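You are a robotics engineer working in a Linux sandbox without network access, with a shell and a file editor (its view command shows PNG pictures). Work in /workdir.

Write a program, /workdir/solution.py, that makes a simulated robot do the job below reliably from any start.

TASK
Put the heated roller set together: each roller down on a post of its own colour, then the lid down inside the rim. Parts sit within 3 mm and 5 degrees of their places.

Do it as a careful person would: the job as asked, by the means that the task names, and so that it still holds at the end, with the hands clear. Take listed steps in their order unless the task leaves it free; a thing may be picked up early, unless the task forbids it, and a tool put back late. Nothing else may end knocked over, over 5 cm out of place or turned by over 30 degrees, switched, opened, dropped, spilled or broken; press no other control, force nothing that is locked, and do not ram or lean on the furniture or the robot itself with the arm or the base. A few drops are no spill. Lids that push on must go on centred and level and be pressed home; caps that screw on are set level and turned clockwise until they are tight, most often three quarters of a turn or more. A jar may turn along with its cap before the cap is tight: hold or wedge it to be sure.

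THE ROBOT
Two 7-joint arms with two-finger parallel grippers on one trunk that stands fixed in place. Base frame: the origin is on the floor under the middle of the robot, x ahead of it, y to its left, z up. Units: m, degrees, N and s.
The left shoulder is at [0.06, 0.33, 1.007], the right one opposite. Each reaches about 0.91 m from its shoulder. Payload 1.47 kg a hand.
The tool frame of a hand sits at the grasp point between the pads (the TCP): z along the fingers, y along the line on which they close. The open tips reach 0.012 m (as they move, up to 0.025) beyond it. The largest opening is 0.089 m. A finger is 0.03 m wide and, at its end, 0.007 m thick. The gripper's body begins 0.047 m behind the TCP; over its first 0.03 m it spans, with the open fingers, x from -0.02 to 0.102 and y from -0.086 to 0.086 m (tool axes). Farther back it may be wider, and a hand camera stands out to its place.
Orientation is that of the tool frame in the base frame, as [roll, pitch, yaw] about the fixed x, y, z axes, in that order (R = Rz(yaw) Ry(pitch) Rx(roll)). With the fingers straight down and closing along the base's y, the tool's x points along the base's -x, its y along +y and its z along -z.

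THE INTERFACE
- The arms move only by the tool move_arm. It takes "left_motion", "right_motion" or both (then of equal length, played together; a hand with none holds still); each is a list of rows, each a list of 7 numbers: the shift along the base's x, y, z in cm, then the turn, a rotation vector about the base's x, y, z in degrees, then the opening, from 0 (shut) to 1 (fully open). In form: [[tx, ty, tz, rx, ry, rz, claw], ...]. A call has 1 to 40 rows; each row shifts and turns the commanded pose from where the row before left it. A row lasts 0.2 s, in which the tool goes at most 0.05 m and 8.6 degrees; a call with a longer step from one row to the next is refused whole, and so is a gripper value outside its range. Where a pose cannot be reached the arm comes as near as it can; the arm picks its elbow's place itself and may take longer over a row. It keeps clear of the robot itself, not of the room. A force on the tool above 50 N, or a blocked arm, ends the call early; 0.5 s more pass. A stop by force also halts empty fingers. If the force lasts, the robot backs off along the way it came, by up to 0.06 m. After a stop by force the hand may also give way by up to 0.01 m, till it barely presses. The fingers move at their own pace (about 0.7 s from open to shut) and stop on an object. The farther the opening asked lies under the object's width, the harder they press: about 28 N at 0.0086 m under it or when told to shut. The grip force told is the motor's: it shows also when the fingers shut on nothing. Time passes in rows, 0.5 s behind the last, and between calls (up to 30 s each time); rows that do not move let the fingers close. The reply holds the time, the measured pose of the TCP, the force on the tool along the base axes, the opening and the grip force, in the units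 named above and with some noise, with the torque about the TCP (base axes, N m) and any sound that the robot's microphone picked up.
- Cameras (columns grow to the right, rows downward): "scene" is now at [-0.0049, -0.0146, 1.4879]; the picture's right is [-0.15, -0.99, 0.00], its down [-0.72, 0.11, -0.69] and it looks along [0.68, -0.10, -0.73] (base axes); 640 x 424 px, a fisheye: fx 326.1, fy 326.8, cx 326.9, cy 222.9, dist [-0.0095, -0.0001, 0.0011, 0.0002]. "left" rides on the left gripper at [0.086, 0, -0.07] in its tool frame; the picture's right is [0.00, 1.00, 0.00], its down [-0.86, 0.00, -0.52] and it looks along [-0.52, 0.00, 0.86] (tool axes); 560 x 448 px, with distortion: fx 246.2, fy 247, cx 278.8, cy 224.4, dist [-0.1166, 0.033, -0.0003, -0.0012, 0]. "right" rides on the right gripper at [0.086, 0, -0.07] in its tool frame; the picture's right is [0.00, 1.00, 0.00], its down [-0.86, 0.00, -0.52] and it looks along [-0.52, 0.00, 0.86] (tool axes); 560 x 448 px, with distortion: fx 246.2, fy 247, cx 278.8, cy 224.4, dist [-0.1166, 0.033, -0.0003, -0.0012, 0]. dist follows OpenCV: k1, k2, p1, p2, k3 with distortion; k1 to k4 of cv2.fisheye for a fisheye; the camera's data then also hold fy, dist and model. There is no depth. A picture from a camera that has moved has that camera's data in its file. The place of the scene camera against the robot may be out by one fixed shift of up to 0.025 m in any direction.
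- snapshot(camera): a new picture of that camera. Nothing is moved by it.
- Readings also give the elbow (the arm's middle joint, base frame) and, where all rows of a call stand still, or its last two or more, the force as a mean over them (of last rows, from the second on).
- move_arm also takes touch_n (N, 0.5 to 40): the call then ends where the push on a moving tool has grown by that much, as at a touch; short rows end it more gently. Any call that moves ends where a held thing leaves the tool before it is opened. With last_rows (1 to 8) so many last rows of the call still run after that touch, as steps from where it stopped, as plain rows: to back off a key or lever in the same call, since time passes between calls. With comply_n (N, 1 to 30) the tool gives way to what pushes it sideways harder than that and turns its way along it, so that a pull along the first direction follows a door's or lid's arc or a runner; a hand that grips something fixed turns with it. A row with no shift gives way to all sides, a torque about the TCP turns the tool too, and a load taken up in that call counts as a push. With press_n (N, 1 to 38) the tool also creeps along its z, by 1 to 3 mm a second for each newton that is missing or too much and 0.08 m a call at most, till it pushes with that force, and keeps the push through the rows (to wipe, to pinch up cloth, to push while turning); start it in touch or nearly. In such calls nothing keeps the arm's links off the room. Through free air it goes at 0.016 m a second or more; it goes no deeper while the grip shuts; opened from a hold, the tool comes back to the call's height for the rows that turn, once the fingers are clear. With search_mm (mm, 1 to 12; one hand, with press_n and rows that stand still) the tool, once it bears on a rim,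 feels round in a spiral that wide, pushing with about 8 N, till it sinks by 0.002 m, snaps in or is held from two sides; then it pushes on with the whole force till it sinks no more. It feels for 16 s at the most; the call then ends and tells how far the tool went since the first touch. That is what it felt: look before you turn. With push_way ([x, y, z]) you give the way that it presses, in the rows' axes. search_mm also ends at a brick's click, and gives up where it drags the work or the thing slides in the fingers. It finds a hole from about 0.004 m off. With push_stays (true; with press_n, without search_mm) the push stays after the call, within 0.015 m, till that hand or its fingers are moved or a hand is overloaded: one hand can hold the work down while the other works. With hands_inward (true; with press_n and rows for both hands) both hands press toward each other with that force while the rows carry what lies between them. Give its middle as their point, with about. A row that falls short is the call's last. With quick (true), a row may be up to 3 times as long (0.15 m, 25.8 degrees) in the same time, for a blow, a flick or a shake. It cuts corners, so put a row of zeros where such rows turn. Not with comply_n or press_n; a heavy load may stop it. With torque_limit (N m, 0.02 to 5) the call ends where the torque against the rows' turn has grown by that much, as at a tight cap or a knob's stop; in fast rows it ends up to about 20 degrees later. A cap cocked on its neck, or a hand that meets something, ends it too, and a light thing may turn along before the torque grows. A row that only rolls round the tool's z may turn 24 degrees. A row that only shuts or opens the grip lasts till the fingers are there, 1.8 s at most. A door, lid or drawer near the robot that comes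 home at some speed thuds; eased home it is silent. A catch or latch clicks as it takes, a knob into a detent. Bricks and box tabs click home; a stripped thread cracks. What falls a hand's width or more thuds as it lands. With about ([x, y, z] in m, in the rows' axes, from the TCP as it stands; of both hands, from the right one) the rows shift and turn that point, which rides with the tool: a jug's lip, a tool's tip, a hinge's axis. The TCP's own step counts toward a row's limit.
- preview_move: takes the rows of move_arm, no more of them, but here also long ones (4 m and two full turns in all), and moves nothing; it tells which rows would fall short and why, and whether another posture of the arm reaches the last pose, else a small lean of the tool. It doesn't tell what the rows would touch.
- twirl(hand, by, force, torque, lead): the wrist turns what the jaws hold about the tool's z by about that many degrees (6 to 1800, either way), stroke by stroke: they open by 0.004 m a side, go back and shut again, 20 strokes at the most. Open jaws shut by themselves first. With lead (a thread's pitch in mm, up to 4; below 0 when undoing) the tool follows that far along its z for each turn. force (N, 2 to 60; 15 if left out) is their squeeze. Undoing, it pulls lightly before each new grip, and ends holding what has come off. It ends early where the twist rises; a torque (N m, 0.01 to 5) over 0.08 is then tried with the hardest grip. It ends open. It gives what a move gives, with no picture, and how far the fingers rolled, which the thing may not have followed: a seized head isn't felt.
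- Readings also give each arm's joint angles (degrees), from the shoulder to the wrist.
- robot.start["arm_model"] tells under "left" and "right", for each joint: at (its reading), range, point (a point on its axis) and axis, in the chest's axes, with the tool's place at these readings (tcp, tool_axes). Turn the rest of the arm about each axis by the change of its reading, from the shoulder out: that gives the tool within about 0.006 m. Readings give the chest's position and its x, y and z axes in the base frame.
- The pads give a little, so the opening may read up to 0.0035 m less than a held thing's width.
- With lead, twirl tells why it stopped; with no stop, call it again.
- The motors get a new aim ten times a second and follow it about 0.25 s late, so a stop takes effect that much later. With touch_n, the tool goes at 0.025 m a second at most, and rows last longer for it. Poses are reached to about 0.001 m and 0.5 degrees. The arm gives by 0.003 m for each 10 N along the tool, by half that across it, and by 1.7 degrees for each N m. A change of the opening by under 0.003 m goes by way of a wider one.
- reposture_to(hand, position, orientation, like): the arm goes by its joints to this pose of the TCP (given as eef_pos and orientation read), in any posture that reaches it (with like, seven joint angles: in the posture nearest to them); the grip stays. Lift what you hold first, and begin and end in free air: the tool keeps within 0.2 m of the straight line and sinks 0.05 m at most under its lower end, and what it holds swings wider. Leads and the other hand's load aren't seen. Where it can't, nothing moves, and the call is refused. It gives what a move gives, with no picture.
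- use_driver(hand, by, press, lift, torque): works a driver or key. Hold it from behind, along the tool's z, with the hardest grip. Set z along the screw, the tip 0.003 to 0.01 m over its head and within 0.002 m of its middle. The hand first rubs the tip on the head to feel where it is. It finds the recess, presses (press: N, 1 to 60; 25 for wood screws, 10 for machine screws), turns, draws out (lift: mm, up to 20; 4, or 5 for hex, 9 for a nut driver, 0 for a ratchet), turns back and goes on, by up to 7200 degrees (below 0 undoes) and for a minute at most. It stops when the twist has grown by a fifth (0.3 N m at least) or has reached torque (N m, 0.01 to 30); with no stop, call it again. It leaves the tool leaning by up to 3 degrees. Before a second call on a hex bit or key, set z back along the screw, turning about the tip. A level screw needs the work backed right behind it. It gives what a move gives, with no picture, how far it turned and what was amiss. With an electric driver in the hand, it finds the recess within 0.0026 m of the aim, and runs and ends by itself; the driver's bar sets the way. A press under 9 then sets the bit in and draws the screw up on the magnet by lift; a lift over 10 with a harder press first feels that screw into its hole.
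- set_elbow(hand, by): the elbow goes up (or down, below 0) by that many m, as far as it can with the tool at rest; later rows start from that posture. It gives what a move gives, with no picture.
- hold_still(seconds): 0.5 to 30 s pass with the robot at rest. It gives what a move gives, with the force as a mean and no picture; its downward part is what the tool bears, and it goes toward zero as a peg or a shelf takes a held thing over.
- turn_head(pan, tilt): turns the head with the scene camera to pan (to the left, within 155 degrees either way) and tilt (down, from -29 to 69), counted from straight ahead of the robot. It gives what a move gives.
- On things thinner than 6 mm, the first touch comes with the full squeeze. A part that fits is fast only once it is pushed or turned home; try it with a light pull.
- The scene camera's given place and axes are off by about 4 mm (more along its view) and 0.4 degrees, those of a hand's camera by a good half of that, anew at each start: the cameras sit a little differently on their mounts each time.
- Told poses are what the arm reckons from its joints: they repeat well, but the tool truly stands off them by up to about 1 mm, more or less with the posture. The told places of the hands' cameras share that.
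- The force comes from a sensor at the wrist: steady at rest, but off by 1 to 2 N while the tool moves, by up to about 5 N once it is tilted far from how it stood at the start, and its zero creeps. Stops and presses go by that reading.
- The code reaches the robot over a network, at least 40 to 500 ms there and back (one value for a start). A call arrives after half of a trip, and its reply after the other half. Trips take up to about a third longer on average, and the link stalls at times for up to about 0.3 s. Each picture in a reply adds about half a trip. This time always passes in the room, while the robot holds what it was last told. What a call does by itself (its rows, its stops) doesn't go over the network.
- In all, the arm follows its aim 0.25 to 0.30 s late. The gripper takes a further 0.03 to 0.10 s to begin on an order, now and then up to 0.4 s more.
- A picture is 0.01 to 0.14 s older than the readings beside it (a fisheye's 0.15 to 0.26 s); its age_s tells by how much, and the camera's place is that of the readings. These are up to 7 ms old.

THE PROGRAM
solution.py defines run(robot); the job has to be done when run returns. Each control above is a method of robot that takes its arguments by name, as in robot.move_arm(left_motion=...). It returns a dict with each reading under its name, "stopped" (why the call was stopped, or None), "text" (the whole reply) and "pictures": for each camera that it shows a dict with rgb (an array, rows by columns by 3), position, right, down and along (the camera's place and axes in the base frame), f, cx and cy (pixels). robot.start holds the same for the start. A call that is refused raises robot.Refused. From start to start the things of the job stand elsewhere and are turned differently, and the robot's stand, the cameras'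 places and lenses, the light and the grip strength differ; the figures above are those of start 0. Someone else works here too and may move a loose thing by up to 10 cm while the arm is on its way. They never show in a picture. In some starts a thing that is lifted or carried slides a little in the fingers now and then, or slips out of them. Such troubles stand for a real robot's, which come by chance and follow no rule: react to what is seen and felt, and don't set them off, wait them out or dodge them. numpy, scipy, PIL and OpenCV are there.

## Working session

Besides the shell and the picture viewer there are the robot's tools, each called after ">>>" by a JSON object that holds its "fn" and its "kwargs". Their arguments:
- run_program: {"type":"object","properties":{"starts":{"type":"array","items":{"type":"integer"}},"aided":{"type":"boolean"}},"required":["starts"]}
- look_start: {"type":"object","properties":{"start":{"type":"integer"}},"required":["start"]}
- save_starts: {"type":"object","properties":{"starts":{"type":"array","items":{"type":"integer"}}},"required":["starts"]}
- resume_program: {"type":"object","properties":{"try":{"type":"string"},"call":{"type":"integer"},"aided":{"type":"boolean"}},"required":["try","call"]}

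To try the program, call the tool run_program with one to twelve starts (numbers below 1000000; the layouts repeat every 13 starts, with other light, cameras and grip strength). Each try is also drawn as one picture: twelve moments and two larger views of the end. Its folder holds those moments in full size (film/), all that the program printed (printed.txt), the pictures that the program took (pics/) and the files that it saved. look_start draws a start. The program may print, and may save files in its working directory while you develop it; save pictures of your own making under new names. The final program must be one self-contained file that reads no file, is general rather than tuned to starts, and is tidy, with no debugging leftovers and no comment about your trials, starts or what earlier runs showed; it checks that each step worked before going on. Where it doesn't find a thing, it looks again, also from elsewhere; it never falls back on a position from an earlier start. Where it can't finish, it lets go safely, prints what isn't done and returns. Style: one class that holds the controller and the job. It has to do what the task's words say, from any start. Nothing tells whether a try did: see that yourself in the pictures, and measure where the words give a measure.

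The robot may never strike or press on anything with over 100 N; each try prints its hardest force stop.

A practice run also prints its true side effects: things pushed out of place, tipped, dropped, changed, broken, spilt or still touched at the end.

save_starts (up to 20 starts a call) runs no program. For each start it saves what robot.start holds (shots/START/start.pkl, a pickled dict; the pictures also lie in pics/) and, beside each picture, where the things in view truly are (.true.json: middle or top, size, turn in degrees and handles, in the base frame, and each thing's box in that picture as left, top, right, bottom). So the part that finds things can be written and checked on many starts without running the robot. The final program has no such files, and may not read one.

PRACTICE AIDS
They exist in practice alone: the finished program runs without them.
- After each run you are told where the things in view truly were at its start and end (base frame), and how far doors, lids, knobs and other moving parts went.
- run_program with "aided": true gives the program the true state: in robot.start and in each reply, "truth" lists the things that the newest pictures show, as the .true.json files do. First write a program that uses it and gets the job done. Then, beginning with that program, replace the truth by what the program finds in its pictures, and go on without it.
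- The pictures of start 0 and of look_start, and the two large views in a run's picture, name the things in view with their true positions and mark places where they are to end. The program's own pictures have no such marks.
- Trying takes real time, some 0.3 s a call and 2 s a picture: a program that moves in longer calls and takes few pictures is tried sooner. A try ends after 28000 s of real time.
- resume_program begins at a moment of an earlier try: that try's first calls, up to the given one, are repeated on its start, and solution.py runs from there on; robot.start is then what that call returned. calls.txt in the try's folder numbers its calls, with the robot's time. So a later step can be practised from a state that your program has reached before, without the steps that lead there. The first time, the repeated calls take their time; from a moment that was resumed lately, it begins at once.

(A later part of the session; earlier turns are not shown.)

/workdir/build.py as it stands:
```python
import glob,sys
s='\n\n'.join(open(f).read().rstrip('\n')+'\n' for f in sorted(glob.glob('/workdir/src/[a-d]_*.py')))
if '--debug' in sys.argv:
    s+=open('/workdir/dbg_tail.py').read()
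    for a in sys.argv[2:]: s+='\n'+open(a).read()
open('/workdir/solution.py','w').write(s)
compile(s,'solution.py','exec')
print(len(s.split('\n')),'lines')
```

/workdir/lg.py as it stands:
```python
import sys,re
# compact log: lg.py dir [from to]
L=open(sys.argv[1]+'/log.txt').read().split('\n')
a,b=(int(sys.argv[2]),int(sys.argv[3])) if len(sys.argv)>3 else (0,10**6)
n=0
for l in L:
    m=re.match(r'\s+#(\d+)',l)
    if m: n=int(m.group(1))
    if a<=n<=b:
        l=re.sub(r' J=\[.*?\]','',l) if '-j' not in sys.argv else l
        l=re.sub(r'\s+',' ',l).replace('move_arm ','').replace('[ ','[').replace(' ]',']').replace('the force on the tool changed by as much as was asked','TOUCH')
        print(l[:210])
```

>>> {"fn": "run_program", "kwargs": {"starts": [3,2,5,8], "aided": true}}

```text
start 3: the program ran to its end; ended at 490 s after 253 calls; force stops 0; side effects: none; picture: runs/021_start3/film.png
truly, at the start (base frame, m): roller heater middle [0.715, -0.361, 0.785], turned 163.0 degrees; large roller middle [0.563, 0.072, 0.771], turned 155.0 degrees; large roller middle [0.791, -0.042, 0.771], turned 74.0 degrees; medium roller middle [0.527, -0.309, 0.771], turned 150.0 degrees; medium roller middle [0.675, -0.213, 0.771], turned 10.0 degrees; medium roller middle [0.635, -0.02, 0.771], turned -3.0 degrees; medium roller middle [0.538, -0.073, 0.771], turned 175.0 degrees; small roller middle [0.675, 0.068, 0.771], turned 90.0 degrees; small roller middle [0.558, -0.178, 0.771], turned -101.0 degrees; heater lid middle [0.663, -0.628, 0.789], turned 41.0 degrees
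truly, at the end (base frame, m): roller heater middle [0.715, -0.361, 0.785], turned 163.0 degrees; large roller middle [0.786, -0.416, 0.813], turned 110.0 degrees; large roller middle [0.804, -0.361, 0.813], turned 103.0 degrees; medium roller middle [0.733, -0.398, 0.813], turned 136.0 degrees; medium roller middle [0.68, -0.382, 0.813], turned -12.0 degrees; medium roller middle [0.696, -0.328, 0.813], turned -33.0 degrees; medium roller middle [0.75, -0.345, 0.813], turned 145.0 degrees; small roller middle [0.626, -0.365, 0.813], turned 60.0 degrees; small roller middle [0.643, -0.311, 0.813], turned -116.0 degrees; heater lid middle [0.715, -0.363, 0.831], turned -18.0 degrees
Looking again, because dropped on purpose
The set is put together.

start 2: the program ran to its end; ended at 582 s after 281 calls; force stops 0; side effects: none; picture: runs/021_start2/film.png
truly, at the start (base frame, m): roller heater middle [0.654, -0.25, 0.785], turned 70.0 degrees; large roller middle [0.819, -0.103, 0.771], turned -93.0 degrees; large roller middle [0.738, 0.216, 0.771], turned 33.0 degrees; medium roller middle [0.7, -0.01, 0.771], turned -75.0 degrees; medium roller middle [0.636, -0.052, 0.771], turned 137.0 degrees; medium roller middle [0.675, 0.205, 0.771], turned -91.0 degrees; medium roller middle [0.722, 0.053, 0.771], turned 27.0 degrees; small roller middle [0.839, -0.189, 0.771], turned -143.0 degrees; small roller middle [0.736, 0.119, 0.771], turned -18.0 degrees; heater lid middle [0.732, -0.551, 0.789], turned 11.0 degrees
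truly, at the end (base frame, m): roller heater middle [0.654, -0.25, 0.785], turned 70.0 degrees; large roller middle [0.65, -0.337, 0.813], turned -122.0 degrees; large roller middle [0.597, -0.318, 0.813], turned 40.0 degrees; medium roller middle [0.616, -0.266, 0.813], turned -60.0 degrees; medium roller middle [0.635, -0.213, 0.813], turned 122.0 degrees; medium roller middle [0.669, -0.285, 0.813], turned -149.0 degrees; medium roller middle [0.688, -0.232, 0.813], turned 4.0 degrees; small roller middle [0.707, -0.179, 0.813], turned -157.0 degrees; small roller middle [0.654, -0.16, 0.813], turned -40.0 degrees; heater lid middle [0.875, -0.479, 0.788], turned 80.0 degrees
Looking again, because the medium roller slipped out of the fingers
Looking again, because dropped on purpose
Not done: the lid is not down inside the rim.

start 5: the program ran to its end; ended at 649 s after 301 calls; force stops 0; side effects: none; picture: runs/021_start5/film.png
truly, at the start (base frame, m): roller heater middle [0.678, -0.205, 0.785], turned -4.0 degrees; large roller middle [0.785, -0.037, 0.771], turned -132.0 degrees; large roller middle [0.575, 0.066, 0.771], turned 143.0 degrees; medium roller middle [0.544, 0.138, 0.771], turned 170.0 degrees; medium roller middle [0.689, 0.193, 0.771], turned -111.0 degrees; medium roller middle [0.719, -0.051, 0.771], turned 23.0 degrees; medium roller middle [0.582, 0.003, 0.771], turned 20.0 degrees; small roller middle [0.723, 0.131, 0.771], turned -81.0 degrees; small roller middle [0.571, -0.051, 0.771], turned 74.0 degrees; heater lid middle [0.651, -0.45, 0.789], turned -135.0 degrees
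truly, at the end (base frame, m): roller heater middle [0.679, -0.205, 0.785], turned -4.0 degrees; large roller middle [0.597, -0.168, 0.813], turned -139.0 degrees; large roller middle [0.593, -0.225, 0.813], turned -97.0 degrees; medium roller middle [0.653, -0.173, 0.813], turned 140.0 degrees; medium roller middle [0.649, -0.228, 0.813], turned -148.0 degrees; medium roller middle [0.709, -0.176, 0.813], turned 0.0 degrees; medium roller middle [0.705, -0.232, 0.813], turned -25.0 degrees; small roller middle [0.765, -0.18, 0.813], turned -100.0 degrees; small roller middle [0.761, -0.236, 0.813], turned 51.0 degrees; heater lid middle [0.679, -0.203, 0.831], turned 176.0 degrees
Looking again, because the large roller slipped out of the fingers
Looking again, because the large roller slipped out of the fingers
Looking again, because dropped on purpose
The set is put together.

start 8: the program ran to its end; ended at 514 s after 254 calls; force stops 0; side effects: none; picture: runs/021_start8/film.png
truly, at the start (base frame, m): roller heater middle [0.619, -0.067, 0.785], turned 7.0 degrees; large roller middle [0.751, 0.16, 0.771], turned 140.0 degrees; large roller middle [0.735, 0.316, 0.771], turned -63.0 degrees; medium roller middle [0.617, 0.203, 0.771], turned 166.0 degrees; medium roller middle [0.603, -0.215, 0.771], turned -176.0 degrees; medium roller middle [0.832, -0.005, 0.771], turned -121.0 degrees; medium roller middle [0.62, 0.127, 0.771], turned -170.0 degrees; small roller middle [0.542, 0.255, 0.771], turned 30.0 degrees; small roller middle [0.851, -0.137, 0.771], turned 9.0 degrees; heater lid middle [0.708, -0.393, 0.789], turned -66.0 degrees
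truly, at the end (base frame, m): roller heater middle [0.619, -0.067, 0.785], turned 7.0 degrees; large roller middle [0.533, -0.047, 0.813], turned 80.0 degrees; large roller middle [0.54, -0.102, 0.813], turned -101.0 degrees; medium roller middle [0.65, -0.088, 0.813], turned 120.0 degrees; medium roller middle [0.644, -0.032, 0.813], turned -161.0 degrees; medium roller middle [0.595, -0.095, 0.813], turned -132.0 degrees; medium roller middle [0.588, -0.04, 0.813], turned -163.0 degrees; small roller middle [0.706, -0.082, 0.813], turned 1.0 degrees; small roller middle [0.699, -0.026, 0.813], turned 16.0 degrees; heater lid middle [0.62, -0.064, 0.831], turned 7.0 degrees
Looking again, because dropped on purpose
The set is put together.
```

```bash
cd /workdir; for s in 2 3 5 8; do echo == $s; python lg.py runs/021_start$s | grep -n -E "DROP|plan |pick|take_stock|RAISED|set_on|find_part lid n=1 |measure_load|preview" | sed -n '/DROP/,$p' | sed 's/table=.*lid=/lid=/' | cut -c1-200 | head -22; done
```

```text
== 2
355:DROP lid at [-0.0717 -0.0497 0.2249]
393:take_stock [19.1s] True lid=[0.8971 -0.4834 0.8324] ax[-0.432 0.08 -0.898] yaw-100.4
395:plan [0.1s] None
430:take_stock [18.9s] True lid=[0.8963 -0.4832 0.8329] ax[-0.429 0.082 -0.899] yaw-100.3
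432:plan [0.1s] None
467:take_stock [20.3s] True lid=[0.8963 -0.484 0.8327] ax[-0.43 0.084 -0.899] yaw79.7
469:plan [0.1s] None
== 3
269:DROP lid at [-0.008 0.0695 0.2245]
307:take_stock [17.8s] True lid=[0.7886 -0.6229 0.832] ax[-0.09 -0.421 -0.903] yaw-12.2
309: #175 preview 'every row is in reach'
310:plan [0.7s] lid [0.7886 -0.6229 0.832] ax[-0.09 -0.421 -0.903] yaw-12.2 right cost=36.7 grasp=[0.6774 -0.6003 0.8293] [-102.2 -4.5 0.] open=0.030 post=None place=[0.5607 -0.5609 0.7988] [-135. 60.
313: find_part lid n=1 count=62 share=0.97 [0.7884 -0.6227 0.8323] ax[-0.09 -0.423 -0.902] yaw-12.2
317:pick [0.0s] True part=[0.7884 -0.6227 0.8323] ax[-0.09 -0.423 -0.902] yaw-12.2 held=[-0.0017 -0.1137 -0.0024] ax[0.501 0.001 0.865] yaw-90.0
320: find_part lid n=1 count=34 share=0.94 [0.7877 -0.6222 0.9482] ax[-0.101 -0.422 -0.901] yaw-12.2
321:measure_load [0.0s] True clear=True held=[-0.0018 -0.1131 -0.002] ax[0.504 0.008 0.863] yaw-89.9 cap=None
324: find_part lid n=1 count=34 share=0.94 [0.6647 -0.6105 0.9164] ax[-0.604 -0.797 -0.003] yaw-37.2
325:measure_load [0.0s] True clear=True held=[-0.0014 -0.1128 -0.0023] ax[0.501 0.004 0.866] yaw-90.2 cap=None
334:set_on_table [0.1s] None
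370:take_stock [18.3s] True lid=[0.6632 -0.6106 0.7969] ax[-0.613 -0.79 0.] yaw-37.8
372: #215 preview 'every row is in reach'
373:plan [0.2s] lid [0.6632 -0.6106 0.7969] ax[-0.613 -0.79 0.] yaw-37.8 right cost=20.5 grasp=[0.5997 -0.6925 0.7969] [52.2 60. 0.] open=0.088 post=None place=[0.6168 -0.5901 0.844] [52.5 -30. 0.]
376: find_part lid n=1 count=46 share=0.67 [0.6646 -0.6101 0.7964] ax[-0.613 -0.79 0.001] yaw-37.8
380:pick [0.0s] True part=[0.6646 -0.6101 0.7964] ax[-0.613 -0.79 0.001] yaw-37.8 held=[0.0526 0.0002 0.0897] ax[-0.504 0.003 -0.864] yaw90.0
383: find_part lid n=1 count=48 share=0.72 [0.6645 -0.6116 0.9174] ax[-0.616 -0.788 -0.008] yaw-38.0
384: find_part lid n=1 count=48 share=0.72 [0.6645 -0.6116 0.9174] ax[-0.616 -0.788 -0.008] yaw-38.0
385:measure_load [0.2s] True clear=True held=[0.0535 0.0003 0.0875] ax[-0.51 0.002 -0.86] yaw90.1 cap=None
388: find_part lid n=1 count=44 share=0.66 [0.6162 -0.5886 0.8579] ax[0.003 -0. 1.] yaw-37.4
389: find_part lid n=1 count=34 share=0.55 [0.6175 -0.5924 0.8629] ax[0.186 0.18 0.966] yaw-38.1
390:measure_load [0.2s] True clear=True held=[0.0536 0. 0.0867] ax[-0.505 0.002 -0.863] yaw90.1 cap=None
== 5
450:DROP lid at [-0.0006 -0.0089 0.2244]
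488:take_stock [22.0s] True lid=[0.667 -0.2127 0.8173] ax[0.061 -0.477 0.877] yaw7.1
490: #283 preview 'every row is in reach'
491:plan [0.1s] lid [0.667 -0.2127 0.8173] ax[0.061 -0.477 0.877] yaw7.1 right cost=4.2 grasp=[0.6735 -0.2637 0.911] [-0.3 13. 29.6] open=0.046 post=None place=[0.6789 -0.2024 0.8879] [-4.1 14.9 -0.1]
494: find_part lid n=1 count=56 share=0.97 [0.6669 -0.2126 0.8179] ax[0.06 -0.477 0.877] yaw7.0
498:pick [0.1s] True part=[0.6669 -0.2126 0.8179] ax[0.06 -0.477 0.877] yaw7.0 held=[-0.0277 0.0011 0.1037] ax[0.261 -0.011 -0.965] yaw-0.3
501: find_part lid n=1 count=46 share=0.98 [0.667 -0.2135 0.8844] ax[0.061 -0.472 0.879] yaw6.7
502:measure_load [0.0s] True clear=True held=[-0.0274 0.0015 0.1035] ax[0.259 -0.012 -0.966] yaw-0.0 cap=None
505: find_part lid n=1 count=47 share=0.98 [0.6786 -0.202 0.8561] ax[0.004 -0.002 1.] yaw-4.0
506:measure_load [0.0s] True clear=False held=[-0.0275 0.0014 0.1031] ax[0.261 -0.013 -0.965] yaw0.0 cap=None
512: find_part lid n=1 count=47 share=1.00 [0.6792 -0.2025 0.7948] ax[-0.002 0.006 1.] yaw-4.5
513:measure_load [0.0s] True clear=False held=[-0.0279 0.0014 0.1046] ax[0.262 -0.011 -0.965] yaw0.0 cap=None
525: find_part lid n=1 count=74 share=1.00 [0.6792 -0.2036 0.7814] ax[-0.001 0.006 1.] yaw-4.0
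== 8
270:DROP lid at [0.0122 -0.0894 0.2258]
308:take_stock [18.1s] True lid=[0.5598 -0.4152 0.8316] ax[0.092 0.43 -0.898] yaw-12.1
310: #176 preview 'every row is in reach'
311:plan [2.0s] lid [0.5598 -0.4152 0.8316] ax[0.092 0.43 -0.898] yaw-12.1 right cost=29.1 grasp=[0.671 -0.4377 0.8289] [-102.1 28.9 -0.] open=0.030 post=None place=[0.5871 -0.2613 0.7983] [45. -35. -
314: find_part lid n=1 count=50 share=1.00 [0.5603 -0.4153 0.8328] ax[0.088 0.423 -0.902] yaw-12.2
318:pick [0.0s] True part=[0.5603 -0.4153 0.8328] ax[0.088 0.423 -0.902] yaw-12.2 held=[0.0021 0.1137 -0.0015] ax[-0.82 -0.003 0.572] yaw-89.9
321: find_part lid n=1 count=20 share=1.00 [0.5611 -0.4151 0.9492] ax[0.089 0.421 -0.903] yaw-12.0
322:measure_load [0.0s] True clear=True held=[0.0021 0.113 -0.0015] ax[-0.82 -0.001 0.572] yaw-90.1 cap=None
325: find_part lid n=1 count=21 share=1.00 [0.6706 -0.339 0.9129] ax[-0.702 -0.712 0.006] yaw135.4
326:measure_load [0.0s] True clear=True held=[0.0031 0.1135 -0.0009] ax[-0.823 0. 0.568] yaw-90.2 cap=None
335:set_on_table [0.1s] None
371:take_stock [18.3s] True lid=[0.67 -0.3395 0.7979] ax[-0.71 -0.704 -0.] yaw-45.3
373: #216 preview 'every row is in reach'
374:plan [0.2s] lid [0.67 -0.3395 0.7979] ax[-0.71 -0.704 -0.] yaw-45.3 right cost=15.3 grasp=[0.5963 -0.4125 0.7979] [44.7 60. 0.] open=0.088 post=None place=[0.6432 -0.3906 0.8435] [-67.5 -30. -0.]
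377: find_part lid n=1 count=49 share=0.71 [0.6702 -0.3389 0.7973] ax[-0.712 -0.702 -0.] yaw-45.4
381:pick [0.0s] True part=[0.6702 -0.3389 0.7973] ax[-0.712 -0.702 -0.] yaw-45.4 held=[0.0527 -0.0002 0.0894] ax[-0.502 0.003 -0.865] yaw89.9
384: find_part lid n=1 count=50 share=0.79 [0.6698 -0.3393 0.9167] ax[-0.713 -0.702 -0.003] yaw-45.4
385: find_part lid n=1 count=50 share=0.81 [0.6703 -0.3397 0.9166] ax[-0.711 -0.703 -0.003] yaw-45.3
386:measure_load [0.2s] True clear=True held=[0.0536 -0.0008 0.0877] ax[-0.507 0.003 -0.862] yaw90.0 cap=None
389: find_part lid n=1 count=47 share=0.73 [0.643 -0.3907 0.857] ax[-0.005 -0.004 1.] yaw-157.1
390: find_part lid n=1 count=47 share=0.75 [0.6439 -0.3905 0.857] ax[-0.004 0. 1.] yaw-157.0
391:measure_load [0.2s] True clear=True held=[0.0528 0. 0.0882] ax[-0.501 0.004 -0.865] yaw89.9 cap=None
```

```bash
cd /workdir; cp -r src src_v4; python build.py; grep -n -i -E "hook|pickle|open\(|truth|LOG|debug" solution.py; python - <<'EOF'
import ast,collections
s=open('/workdir/solution.py').read(); t=ast.parse(s)
names=collections.Counter(n.id for n in ast.walk(t) if isinstance(n,ast.Name) and isinstance(n.ctx,ast.Load))
attrs=collections.Counter(n.attr for n in ast.walk(t) if isinstance(n,ast.Attribute) and isinstance(n.ctx,ast.Load))
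for n in t.body:
    if isinstance(n,ast.FunctionDef) and not names[n.name]: print('unused fn',n.name)
    if isinstance(n,ast.Assign):
        for x in ast.walk(n):
            if isinstance(x,ast.Name) and isinstance(x.ctx,ast.Store) and not names[x.id]: print('unused const',x.id)
    if isinstance(n,ast.ClassDef):
        for m in n.body:
            if isinstance(m,ast.FunctionDef) and not attrs[m.name]: print('unused method',m.name)
for f in ast.walk(t):
    if isinstance(f,ast.FunctionDef):
        loads={n.id for n in ast.walk(f) if isinstance(n,ast.Name) and isinstance(n.ctx,ast.Load)}
        for n in ast.walk(f):
            if isinstance(n,ast.Name) and isinstance(n.ctx,ast.Store) and n.id not in loads and n.id!='_': print('unused local',f.name,n.id)
            if isinstance(n,ast.arg) and n.arg not in loads and n.arg!='self': print('unused arg',f.name,n.arg)
for n in ast.walk(t):
    if isinstance(n,ast.Attribute) and isinstance(n.ctx,ast.Store) and not attrs[n.attr]: print('unused attr',n.attr)
    if isinstance(n,ast.Call) and getattr(n.func,'id','')=='SimpleNamespace':
        for k in n.keywords:
            if k.arg and not attrs[k.arg]: print('unused field',k.arg)
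EOF
```

```text
1530 lines
34:# Colours as (log red/green, log blue/green) against grey, and as weights on red, green and blue.
286:    chroma = np.log(pixels[:, [0, 2]] / pixels[:, [1]])
302:        tone=np.log(np.dstack([soft[..., 0] / soft[..., 1], soft[..., 2] / soft[..., 1], soft.mean(2)])),
unused const OTHER
unused method __init__
unused fn run
unused field doubt
```

>>> {"fn": "run_program", "kwargs": {"starts": [44,45,46,47,48,49,50,51,52,53,54,55]}}

```text
start 44: the program ran to its end; ended at 441 s after 232 calls; force stops 0; side effects: none; picture: runs/022_start44/film.png
truly, at the start (base frame, m): roller heater middle [0.678, -0.205, 0.785], turned -4.0 degrees; large roller middle [0.785, -0.037, 0.771], turned -132.0 degrees; large roller middle [0.575, 0.066, 0.771], turned 143.0 degrees; medium roller middle [0.544, 0.138, 0.771], turned 170.0 degrees; medium roller middle [0.689, 0.193, 0.771], turned -111.0 degrees; medium roller middle [0.719, -0.051, 0.771], turned 23.0 degrees; medium roller middle [0.582, 0.003, 0.771], turned 20.0 degrees; small roller middle [0.723, 0.131, 0.771], turned -81.0 degrees; small roller middle [0.571, -0.051, 0.771], turned 74.0 degrees; heater lid middle [0.651, -0.45, 0.789], turned -135.0 degrees
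truly, at the end (base frame, m): roller heater middle [0.678, -0.205, 0.785], turned -4.0 degrees; large roller middle [0.597, -0.168, 0.813], turned -87.0 degrees; large roller middle [0.593, -0.225, 0.813], turned 143.0 degrees; medium roller middle [0.704, -0.232, 0.813], turned 132.0 degrees; medium roller middle [0.709, -0.176, 0.813], turned -124.0 degrees; medium roller middle [0.653, -0.172, 0.813], turned 17.0 degrees; medium roller middle [0.649, -0.228, 0.813], turned -25.0 degrees; small roller middle [0.764, -0.18, 0.813], turned 7.0 degrees; small roller middle [0.76, -0.236, 0.813], turned 52.0 degrees; heater lid middle [0.678, -0.201, 0.831], turned 176.0 degrees
Looking again, because the fingers did not close on the large roller
Looking again, because the small roller slipped out of the fingers
The set is put together.

start 45: the program ran to its end; ended at 303 s after 166 calls; force stops 0; side effects: none; picture: runs/022_start45/film.png
truly, at the start (base frame, m): roller heater middle [0.69, -0.189, 0.785], turned -14.0 degrees; large roller middle [0.765, -0.035, 0.771], turned 83.0 degrees; large roller middle [0.624, 0.042, 0.771], turned 144.0 degrees; medium roller middle [0.696, -0.037, 0.771], turned -62.0 degrees; medium roller middle [0.538, 0.052, 0.771], turned 127.0 degrees; medium roller middle [0.728, 0.155, 0.771], turned 17.0 degrees; medium roller middle [0.785, 0.03, 0.771], turned 83.0 degrees; small roller middle [0.517, 0.212, 0.771], turned 129.0 degrees; small roller middle [0.545, 0.136, 0.771], turned 115.0 degrees; heater lid middle [0.676, -0.468, 0.789], turned -72.0 degrees
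truly, at the end (base frame, m): roller heater middle [0.69, -0.189, 0.785], turned -14.0 degrees; large roller middle [0.603, -0.192, 0.813], turned 118.0 degrees; large roller middle [0.617, -0.138, 0.813], turned 136.0 degrees; medium roller middle [0.658, -0.207, 0.813], turned -77.0 degrees; medium roller middle [0.726, -0.166, 0.813], turned 105.0 degrees; medium roller middle [0.671, -0.152, 0.813], turned 10.0 degrees; medium roller middle [0.712, -0.22, 0.813], turned 46.0 degrees; small roller middle [0.78, -0.18, 0.813], turned 84.0 degrees; small roller middle [0.766, -0.234, 0.813], turned 78.0 degrees; heater lid middle [0.692, -0.186, 0.831], turned -14.0 degrees
The set is put together.

start 46: the program ran to its end; ended at 344 s after 185 calls; force stops 0; side effects: none; picture: runs/022_start46/film.png
truly, at the start (base frame, m): roller heater middle [0.728, -0.312, 0.785], turned 1.0 degrees; large roller middle [0.534, -0.243, 0.771], turned 29.0 degrees; large roller middle [0.661, -0.054, 0.771], turned -132.0 degrees; medium roller middle [0.741, -0.13, 0.771], turned 21.0 degrees; medium roller middle [0.532, 0.004, 0.771], turned -152.0 degrees; medium roller middle [0.64, 0.013, 0.771], turned -77.0 degrees; medium roller middle [0.566, -0.135, 0.771], turned -114.0 degrees; small roller middle [0.728, -0.192, 0.771], turned 88.0 degrees; small roller middle [0.704, 0.114, 0.771], turned -66.0 degrees; heater lid middle [0.701, -0.547, 0.789], turned 156.0 degrees
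truly, at the end (base frame, m): roller heater middle [0.728, -0.312, 0.785], turned 1.0 degrees; large roller middle [0.645, -0.341, 0.813], turned 31.0 degrees; large roller middle [0.644, -0.284, 0.813], turned -125.0 degrees; medium roller middle [0.7, -0.282, 0.813], turned -17.0 degrees; medium roller middle [0.756, -0.281, 0.813], turned 170.0 degrees; medium roller middle [0.757, -0.337, 0.813], turned -106.0 degrees; medium roller middle [0.701, -0.338, 0.813], turned -136.0 degrees; small roller middle [0.812, -0.28, 0.813], turned 125.0 degrees; heater lid middle [0.729, -0.309, 0.831], turned -179.0 degrees
Looking again, because the fingers did not close on the large roller
The set is put together.

start 47: the program ran to its end; ended at 325 s after 162 calls; force stops 0; side effects: none; picture: runs/022_start47/film.png
truly, at the start (base frame, m): roller heater middle [0.619, -0.067, 0.785], turned 7.0 degrees; large roller middle [0.751, 0.16, 0.771], turned 140.0 degrees; large roller middle [0.735, 0.316, 0.771], turned -63.0 degrees; medium roller middle [0.617, 0.203, 0.771], turned 166.0 degrees; medium roller middle [0.603, -0.215, 0.771], turned -176.0 degrees; medium roller middle [0.832, -0.005, 0.771], turned -121.0 degrees; medium roller middle [0.62, 0.127, 0.771], turned -170.0 degrees; small roller middle [0.542, 0.255, 0.771], turned 30.0 degrees; small roller middle [0.851, -0.137, 0.771], turned 9.0 degrees; heater lid middle [0.708, -0.393, 0.789], turned -66.0 degrees
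truly, at the end (base frame, m): roller heater middle [0.619, -0.067, 0.785], turned 7.0 degrees; large roller middle [0.533, -0.046, 0.813], turned 80.0 degrees; large roller middle [0.54, -0.102, 0.813], turned -93.0 degrees; medium roller middle [0.651, -0.089, 0.813], turned 128.0 degrees; medium roller middle [0.644, -0.033, 0.813], turned -161.0 degrees; medium roller middle [0.595, -0.095, 0.813], turned -135.0 degrees; medium roller middle [0.588, -0.039, 0.813], turned -162.0 degrees; small roller middle [0.706, -0.081, 0.813], turned 0.0 degrees; small roller middle [0.699, -0.025, 0.813], turned 16.0 degrees; heater lid middle [0.62, -0.064, 0.831], turned 7.0 degrees
The set is put together.

start 48: the program ran to its end; ended at 322 s after 162 calls; force stops 0; side effects: none; picture: runs/022_start48/film.png
truly, at the start (base frame, m): roller heater middle [0.67, -0.192, 0.785], turned 177.0 degrees; large roller middle [0.668, -0.048, 0.771], turned 104.0 degrees; large roller middle [0.652, 0.043, 0.771], turned -114.0 degrees; medium roller middle [0.688, 0.229, 0.771], turned 48.0 degrees; medium roller middle [0.74, 0.151, 0.771], turned 164.0 degrees; medium roller middle [0.752, 0.079, 0.771], turned -7.0 degrees; medium roller middle [0.594, 0.147, 0.771], turned 160.0 degrees; small roller middle [0.565, -0.019, 0.771], turned -51.0 degrees; small roller middle [0.807, -0.058, 0.771], turned 169.0 degrees; heater lid middle [0.64, -0.392, 0.789], turned -157.0 degrees
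truly, at the end (base frame, m): roller heater middle [0.67, -0.192, 0.785], turned 177.0 degrees; large roller middle [0.755, -0.171, 0.813], turned 149.0 degrees; large roller middle [0.752, -0.227, 0.813], turned -136.0 degrees; medium roller middle [0.64, -0.221, 0.813], turned -4.0 degrees; medium roller middle [0.699, -0.168, 0.813], turned 119.0 degrees; medium roller middle [0.696, -0.224, 0.813], turned -30.0 degrees; medium roller middle [0.643, -0.165, 0.813], turned 130.0 degrees; small roller middle [0.585, -0.218, 0.813], turned -59.0 degrees; small roller middle [0.588, -0.162, 0.813], turned 161.0 degrees; heater lid middle [0.67, -0.194, 0.831], turned 177.0 degrees
The set is put together.

start 49: the program ran to its end; ended at 457 s after 233 calls; force stops 0; side effects: none; picture: runs/022_start49/film.png
truly, at the start (base frame, m): roller heater middle [0.712, -0.32, 0.785], turned 176.0 degrees; large roller middle [0.714, 0.082, 0.771], turned -164.0 degrees; large roller middle [0.619, -0.129, 0.771], turned -70.0 degrees; medium roller middle [0.826, -0.11, 0.771], turned 81.0 degrees; medium roller middle [0.723, -0.084, 0.771], turned -40.0 degrees; medium roller middle [0.543, -0.099, 0.771], turned -85.0 degrees; medium roller middle [0.897, 0.124, 0.771], turned 27.0 degrees; small roller middle [0.62, -0.024, 0.771], turned 146.0 degrees; small roller middle [0.533, 0.045, 0.771], turned -86.0 degrees; heater lid middle [0.636, -0.58, 0.789], turned 105.0 degrees
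truly, at the end (base frame, m): roller heater middle [0.712, -0.32, 0.785], turned 176.0 degrees; large roller middle [0.794, -0.356, 0.813], turned 166.0 degrees; large roller middle [0.798, -0.301, 0.813], turned -57.0 degrees; medium roller middle [0.743, -0.296, 0.813], turned 59.0 degrees; medium roller middle [0.683, -0.348, 0.813], turned -62.0 degrees; medium roller middle [0.739, -0.352, 0.813], turned -107.0 degrees; medium roller middle [0.687, -0.292, 0.813], turned -14.0 degrees; small roller middle [0.631, -0.288, 0.813], turned 123.0 degrees; small roller middle [0.627, -0.345, 0.813], turned -123.0 degrees; heater lid middle [0.713, -0.323, 0.831], turned 176.0 degrees
Looking again, because the large roller slipped out of the fingers
Looking again, because the fingers did not close on the large roller
The set is put together.

start 50: the program ran to its end; ended at 397 s after 201 calls; force stops 0; side effects: none; picture: runs/022_start50/film.png
truly, at the start (base frame, m): roller heater middle [0.732, -0.15, 0.785], turned -90.0 degrees; large roller middle [0.696, 0.077, 0.771], turned -178.0 degrees; large roller middle [0.694, 0.015, 0.771], turned -34.0 degrees; medium roller middle [0.886, -0.086, 0.771], turned -152.0 degrees; medium roller middle [0.624, -0.109, 0.771], turned 32.0 degrees; medium roller middle [0.837, 0.026, 0.771], turned -72.0 degrees; medium roller middle [0.634, 0.105, 0.771], turned 30.0 degrees; small roller middle [0.605, 0.019, 0.771], turned 148.0 degrees; small roller middle [0.599, -0.191, 0.771], turned -82.0 degrees; heater lid middle [0.706, -0.435, 0.789], turned -101.0 degrees
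truly, at the end (base frame, m): roller heater middle [0.732, -0.15, 0.785], turned -90.0 degrees; large roller middle [0.763, -0.066, 0.813], turned -93.0 degrees; large roller middle [0.707, -0.067, 0.813], turned -79.0 degrees; medium roller middle [0.763, -0.178, 0.813], turned -175.0 degrees; medium roller middle [0.707, -0.122, 0.813], turned 84.0 degrees; medium roller middle [0.763, -0.122, 0.813], turned -63.0 degrees; medium roller middle [0.707, -0.178, 0.813], turned 6.0 degrees; small roller middle [0.708, -0.234, 0.813], turned 125.0 degrees; small roller middle [0.763, -0.234, 0.813], turned -90.0 degrees; heater lid middle [0.734, -0.15, 0.831], turned -90.0 degrees
Looking again, because the fingers did not close on the large roller
The set is put together.

start 51: the program ran to its end; ended at 363 s after 190 calls; force stops 0; side effects: none; picture: runs/022_start51/film.png
truly, at the start (base frame, m): roller heater middle [0.735, -0.143, 0.785], turned 91.0 degrees; large roller middle [0.863, -0.035, 0.771], turned 87.0 degrees; large roller middle [0.715, 0.063, 0.771], turned -155.0 degrees; medium roller middle [0.849, 0.158, 0.771], turned -44.0 degrees; medium roller middle [0.615, -0.161, 0.771], turned -172.0 degrees; medium roller middle [0.658, 0.014, 0.771], turned -87.0 degrees; medium roller middle [0.573, 0.134, 0.771], turned 160.0 degrees; small roller middle [0.761, 0.24, 0.771], turned -51.0 degrees; small roller middle [0.616, 0.073, 0.771], turned -12.0 degrees; heater lid middle [0.693, -0.426, 0.789], turned -110.0 degrees
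truly, at the end (base frame, m): roller heater middle [0.735, -0.143, 0.785], turned 91.0 degrees; large roller middle [0.706, -0.228, 0.813], turned 68.0 degrees; large roller middle [0.762, -0.226, 0.813], turned -178.0 degrees; medium roller middle [0.761, -0.171, 0.813], turned -90.0 degrees; medium roller middle [0.761, -0.114, 0.813], turned -171.0 degrees; medium roller middle [0.706, -0.171, 0.813], turned -103.0 degrees; medium roller middle [0.705, -0.115, 0.813], turned 130.0 degrees; small roller middle [0.704, -0.06, 0.813], turned -74.0 degrees; small roller middle [0.76, -0.058, 0.813], turned -34.0 degrees; heater lid middle [0.733, -0.143, 0.831], turned -89.0 degrees
The set is put together.

start 52: the program ran to its end; ended at 341 s after 179 calls; force stops 0; side effects: none; picture: runs/022_start52/film.png
truly, at the start (base frame, m): roller heater middle [0.715, -0.224, 0.785], turned -78.0 degrees; large roller middle [0.729, -0.021, 0.771], turned -5.0 degrees; large roller middle [0.737, 0.184, 0.771], turned -75.0 degrees; medium roller middle [0.536, 0.121, 0.771], turned 137.0 degrees; medium roller middle [0.559, -0.066, 0.771], turned 157.0 degrees; medium roller middle [0.655, 0.168, 0.771], turned 79.0 degrees; medium roller middle [0.61, 0.037, 0.771], turned 63.0 degrees; small roller middle [0.885, 0.068, 0.771], turned -153.0 degrees; small roller middle [0.615, -0.411, 0.771], turned -160.0 degrees; heater lid middle [0.674, -0.545, 0.789], turned 21.0 degrees
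truly, at the end (base frame, m): roller heater middle [0.715, -0.224, 0.785], turned -78.0 degrees; large roller middle [0.727, -0.135, 0.813], turned -13.0 degrees; large roller middle [0.673, -0.147, 0.813], turned -60.0 degrees; medium roller middle [0.751, -0.245, 0.813], turned 100.0 degrees; medium roller middle [0.695, -0.256, 0.813], turned 135.0 degrees; medium roller middle [0.684, -0.201, 0.813], turned -11.0 degrees; medium roller middle [0.739, -0.19, 0.813], turned 48.0 degrees; small roller middle [0.762, -0.3, 0.813], turned 162.0 degrees; small roller middle [0.707, -0.312, 0.813], turned -152.0 degrees; heater lid middle [0.718, -0.223, 0.831], turned -78.0 degrees
The set is put together.

start 53: the program ran to its end; ended at 321 s after 161 calls; force stops 0; side effects: none; picture: runs/022_start53/film.png
truly, at the start (base frame, m): roller heater middle [0.706, -0.196, 0.785], turned -83.0 degrees; large roller middle [0.645, 0.059, 0.771], turned -129.0 degrees; large roller middle [0.566, -0.124, 0.771], turned -90.0 degrees; medium roller middle [0.547, 0.006, 0.771], turned -1.0 degrees; medium roller middle [0.771, 0.073, 0.771], turned -15.0 degrees; medium roller middle [0.643, -0.007, 0.771], turned 143.0 degrees; medium roller middle [0.62, 0.141, 0.771], turned -53.0 degrees; small roller middle [0.525, 0.083, 0.771], turned -151.0 degrees; small roller middle [0.538, -0.321, 0.771], turned -95.0 degrees; heater lid middle [0.652, -0.488, 0.789], turned 171.0 degrees
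truly, at the end (base frame, m): roller heater middle [0.706, -0.196, 0.785], turned -83.0 degrees; large roller middle [0.727, -0.109, 0.813], turned -171.0 degrees; large roller middle [0.671, -0.116, 0.813], turned -90.0 degrees; medium roller middle [0.734, -0.165, 0.813], turned -31.0 degrees; medium roller middle [0.678, -0.171, 0.813], turned -53.0 degrees; medium roller middle [0.74, -0.221, 0.813], turned 120.0 degrees; medium roller middle [0.685, -0.227, 0.813], turned -90.0 degrees; small roller middle [0.691, -0.283, 0.813], turned 172.0 degrees; small roller middle [0.747, -0.276, 0.813], turned -95.0 degrees; heater lid middle [0.709, -0.196, 0.831], turned -83.0 degrees
The set is put together.

start 54: the program ran to its end; ended at 353 s after 164 calls; force stops 0; side effects: none; picture: runs/022_start54/film.png
truly, at the start (base frame, m): roller heater middle [0.654, -0.25, 0.785], turned 70.0 degrees; large roller middle [0.819, -0.103, 0.771], turned -93.0 degrees; large roller middle [0.738, 0.216, 0.771], turned 33.0 degrees; medium roller middle [0.7, -0.01, 0.771], turned -75.0 degrees; medium roller middle [0.636, -0.052, 0.771], turned 137.0 degrees; medium roller middle [0.675, 0.205, 0.771], turned -91.0 degrees; medium roller middle [0.722, 0.053, 0.771], turned 27.0 degrees; small roller middle [0.839, -0.189, 0.771], turned -143.0 degrees; small roller middle [0.736, 0.119, 0.771], turned -18.0 degrees; heater lid middle [0.732, -0.551, 0.789], turned 11.0 degrees
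truly, at the end (base frame, m): roller heater middle [0.654, -0.25, 0.785], turned 70.0 degrees; large roller middle [0.65, -0.337, 0.813], turned -122.0 degrees; large roller middle [0.597, -0.318, 0.813], turned -4.0 degrees; medium roller middle [0.616, -0.265, 0.813], turned -60.0 degrees; medium roller middle [0.635, -0.213, 0.813], turned 121.0 degrees; medium roller middle [0.669, -0.284, 0.813], turned -151.0 degrees; medium roller middle [0.687, -0.231, 0.813], turned 4.0 degrees; small roller middle [0.707, -0.179, 0.813], turned -158.0 degrees; small roller middle [0.654, -0.16, 0.813], turned -41.0 degrees; heater lid middle [0.651, -0.249, 0.831], turned 70.0 degrees
The set is put together.

start 55: the program ran to its end; ended at 893 s after 459 calls; force stops 0; side effects: none; picture: runs/022_start55/film.png
truly, at the start (base frame, m): roller heater middle [0.715, -0.361, 0.785], turned 163.0 degrees; large roller middle [0.563, 0.072, 0.771], turned 155.0 degrees; large roller middle [0.791, -0.042, 0.771], turned 74.0 degrees; medium roller middle [0.527, -0.309, 0.771], turned 150.0 degrees; medium roller middle [0.675, -0.213, 0.771], turned 10.0 degrees; medium roller middle [0.635, -0.02, 0.771], turned -3.0 degrees; medium roller middle [0.538, -0.073, 0.771], turned 175.0 degrees; small roller middle [0.675, 0.068, 0.771], turned 90.0 degrees; small roller middle [0.558, -0.177, 0.771], turned -101.0 degrees; heater lid middle [0.663, -0.628, 0.789], turned 41.0 degrees
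truly, at the end (base frame, m): roller heater middle [0.715, -0.361, 0.785], turned 163.0 degrees; large roller middle [0.787, -0.415, 0.813], turned 110.0 degrees; large roller middle [0.803, -0.361, 0.813], turned 101.0 degrees; medium roller middle [0.749, -0.345, 0.813], turned 158.0 degrees; medium roller middle [0.733, -0.398, 0.813], turned -15.0 degrees; medium roller middle [0.697, -0.328, 0.813], turned -34.0 degrees; medium roller middle [0.68, -0.382, 0.813], turned -129.0 degrees; small roller middle [0.643, -0.311, 0.813], turned 60.0 degrees; small roller middle [0.626, -0.365, 0.813], turned 48.0 degrees; heater lid middle [0.715, -0.363, 0.831], turned -17.0 degrees
Looking again, because the medium roller slipped out of the fingers
Looking again, because the small roller slipped out of the fingers
While getting clear: the arm fell short
Looking again, because the medium roller slipped out of the fingers
Looking again, because the fingers did not close on the lid
Looking again, because the lid slipped out of the fingers
While getting clear: the arm fell short
The set is put together.
```

```bash
cd /workdir; ls runs/022_start46 runs/022_start46/film; ls runs/022_start46/pics | tail -8; cat runs/022_start46/printed.txt; tail -3 runs/022_start46/calls.txt | cut -c1-200
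```

```text
runs/022_start46:
calls.txt
film
film.png
pics
printed.txt
solution.py

runs/022_start46/film:
00_0s.png
01_19s.png
02_45s.png
03_65s.png
04_83s.png
05_117s.png
06_157s.png
07_185s.png
08_219s.png
09_257s.png
10_305s.png
11_344s.png
206_right.json
206_right.png
208_right.json
208_right.png
210_right.json
210_right.png
216_right.json
216_right.png
Looking again, because the fingers did not close on the large roller
The set is put together.
183 340.8 s snapshot
184 342.3 s move_arm
185 344.1 s reposture_to
```

View /workdir/runs/022_start46/film.png

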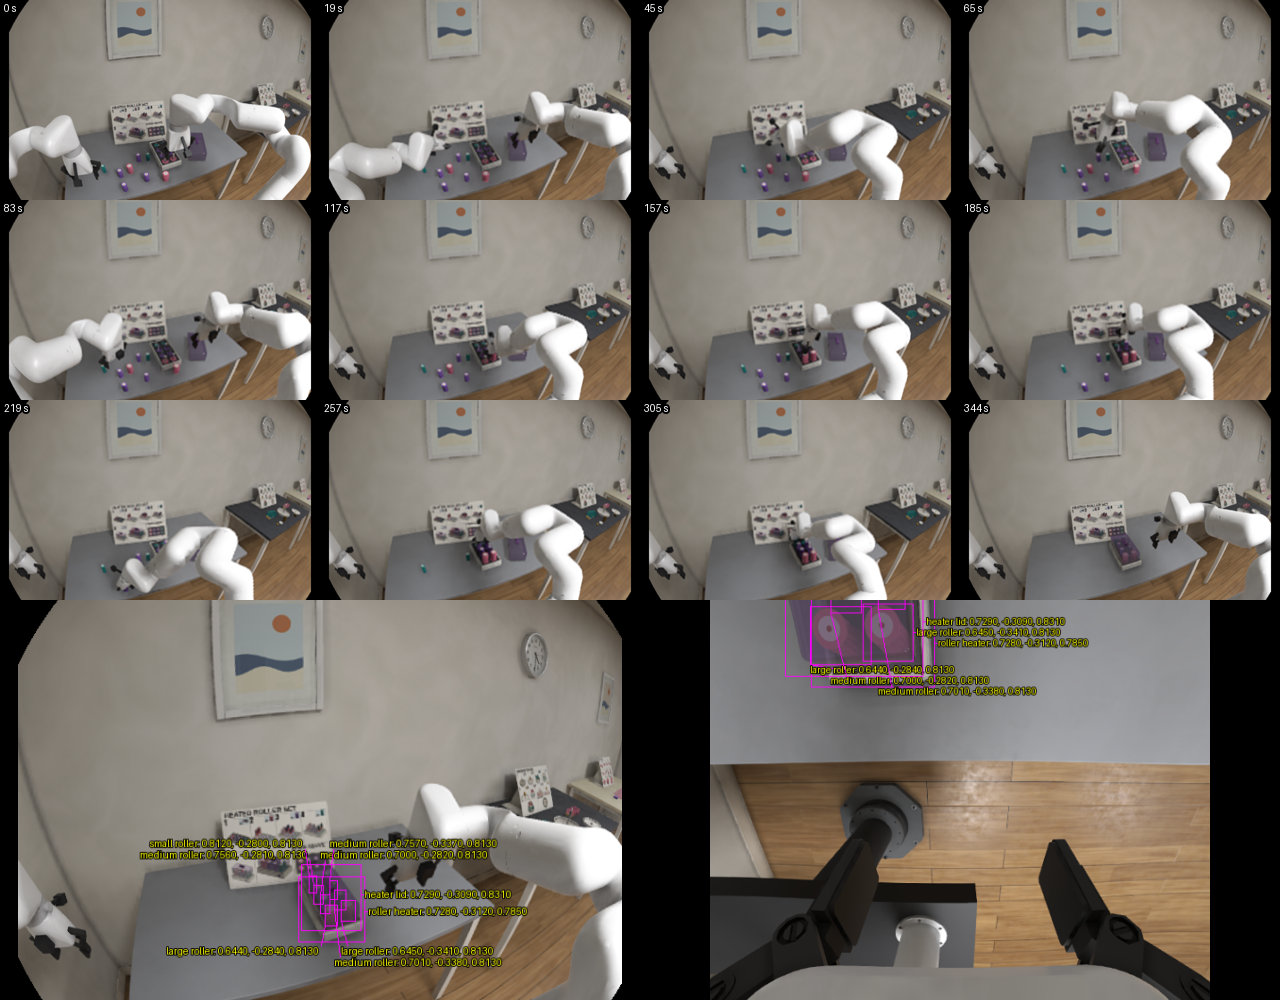

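```bash
cd /workdir; ls runs/022_start46/pics/*.png | tail -8; python - <<'EOF'
import glob,cv2,numpy as np
f=sorted(glob.glob('/workdir/runs/022_start46/pics/*_right.png'))
cv2.imwrite('/workdir/m.png',np.hstack([cv2.imread(f[-7]),cv2.imread(f[-1])]))
EOF
```

```text
runs/022_start46/pics/194_right.png
runs/022_start46/pics/196_right.png
runs/022_start46/pics/198_right.png
runs/022_start46/pics/202_right.png
runs/022_start46/pics/206_right.png
runs/022_start46/pics/208_right.png
runs/022_start46/pics/210_right.png
runs/022_start46/pics/216_right.png
```

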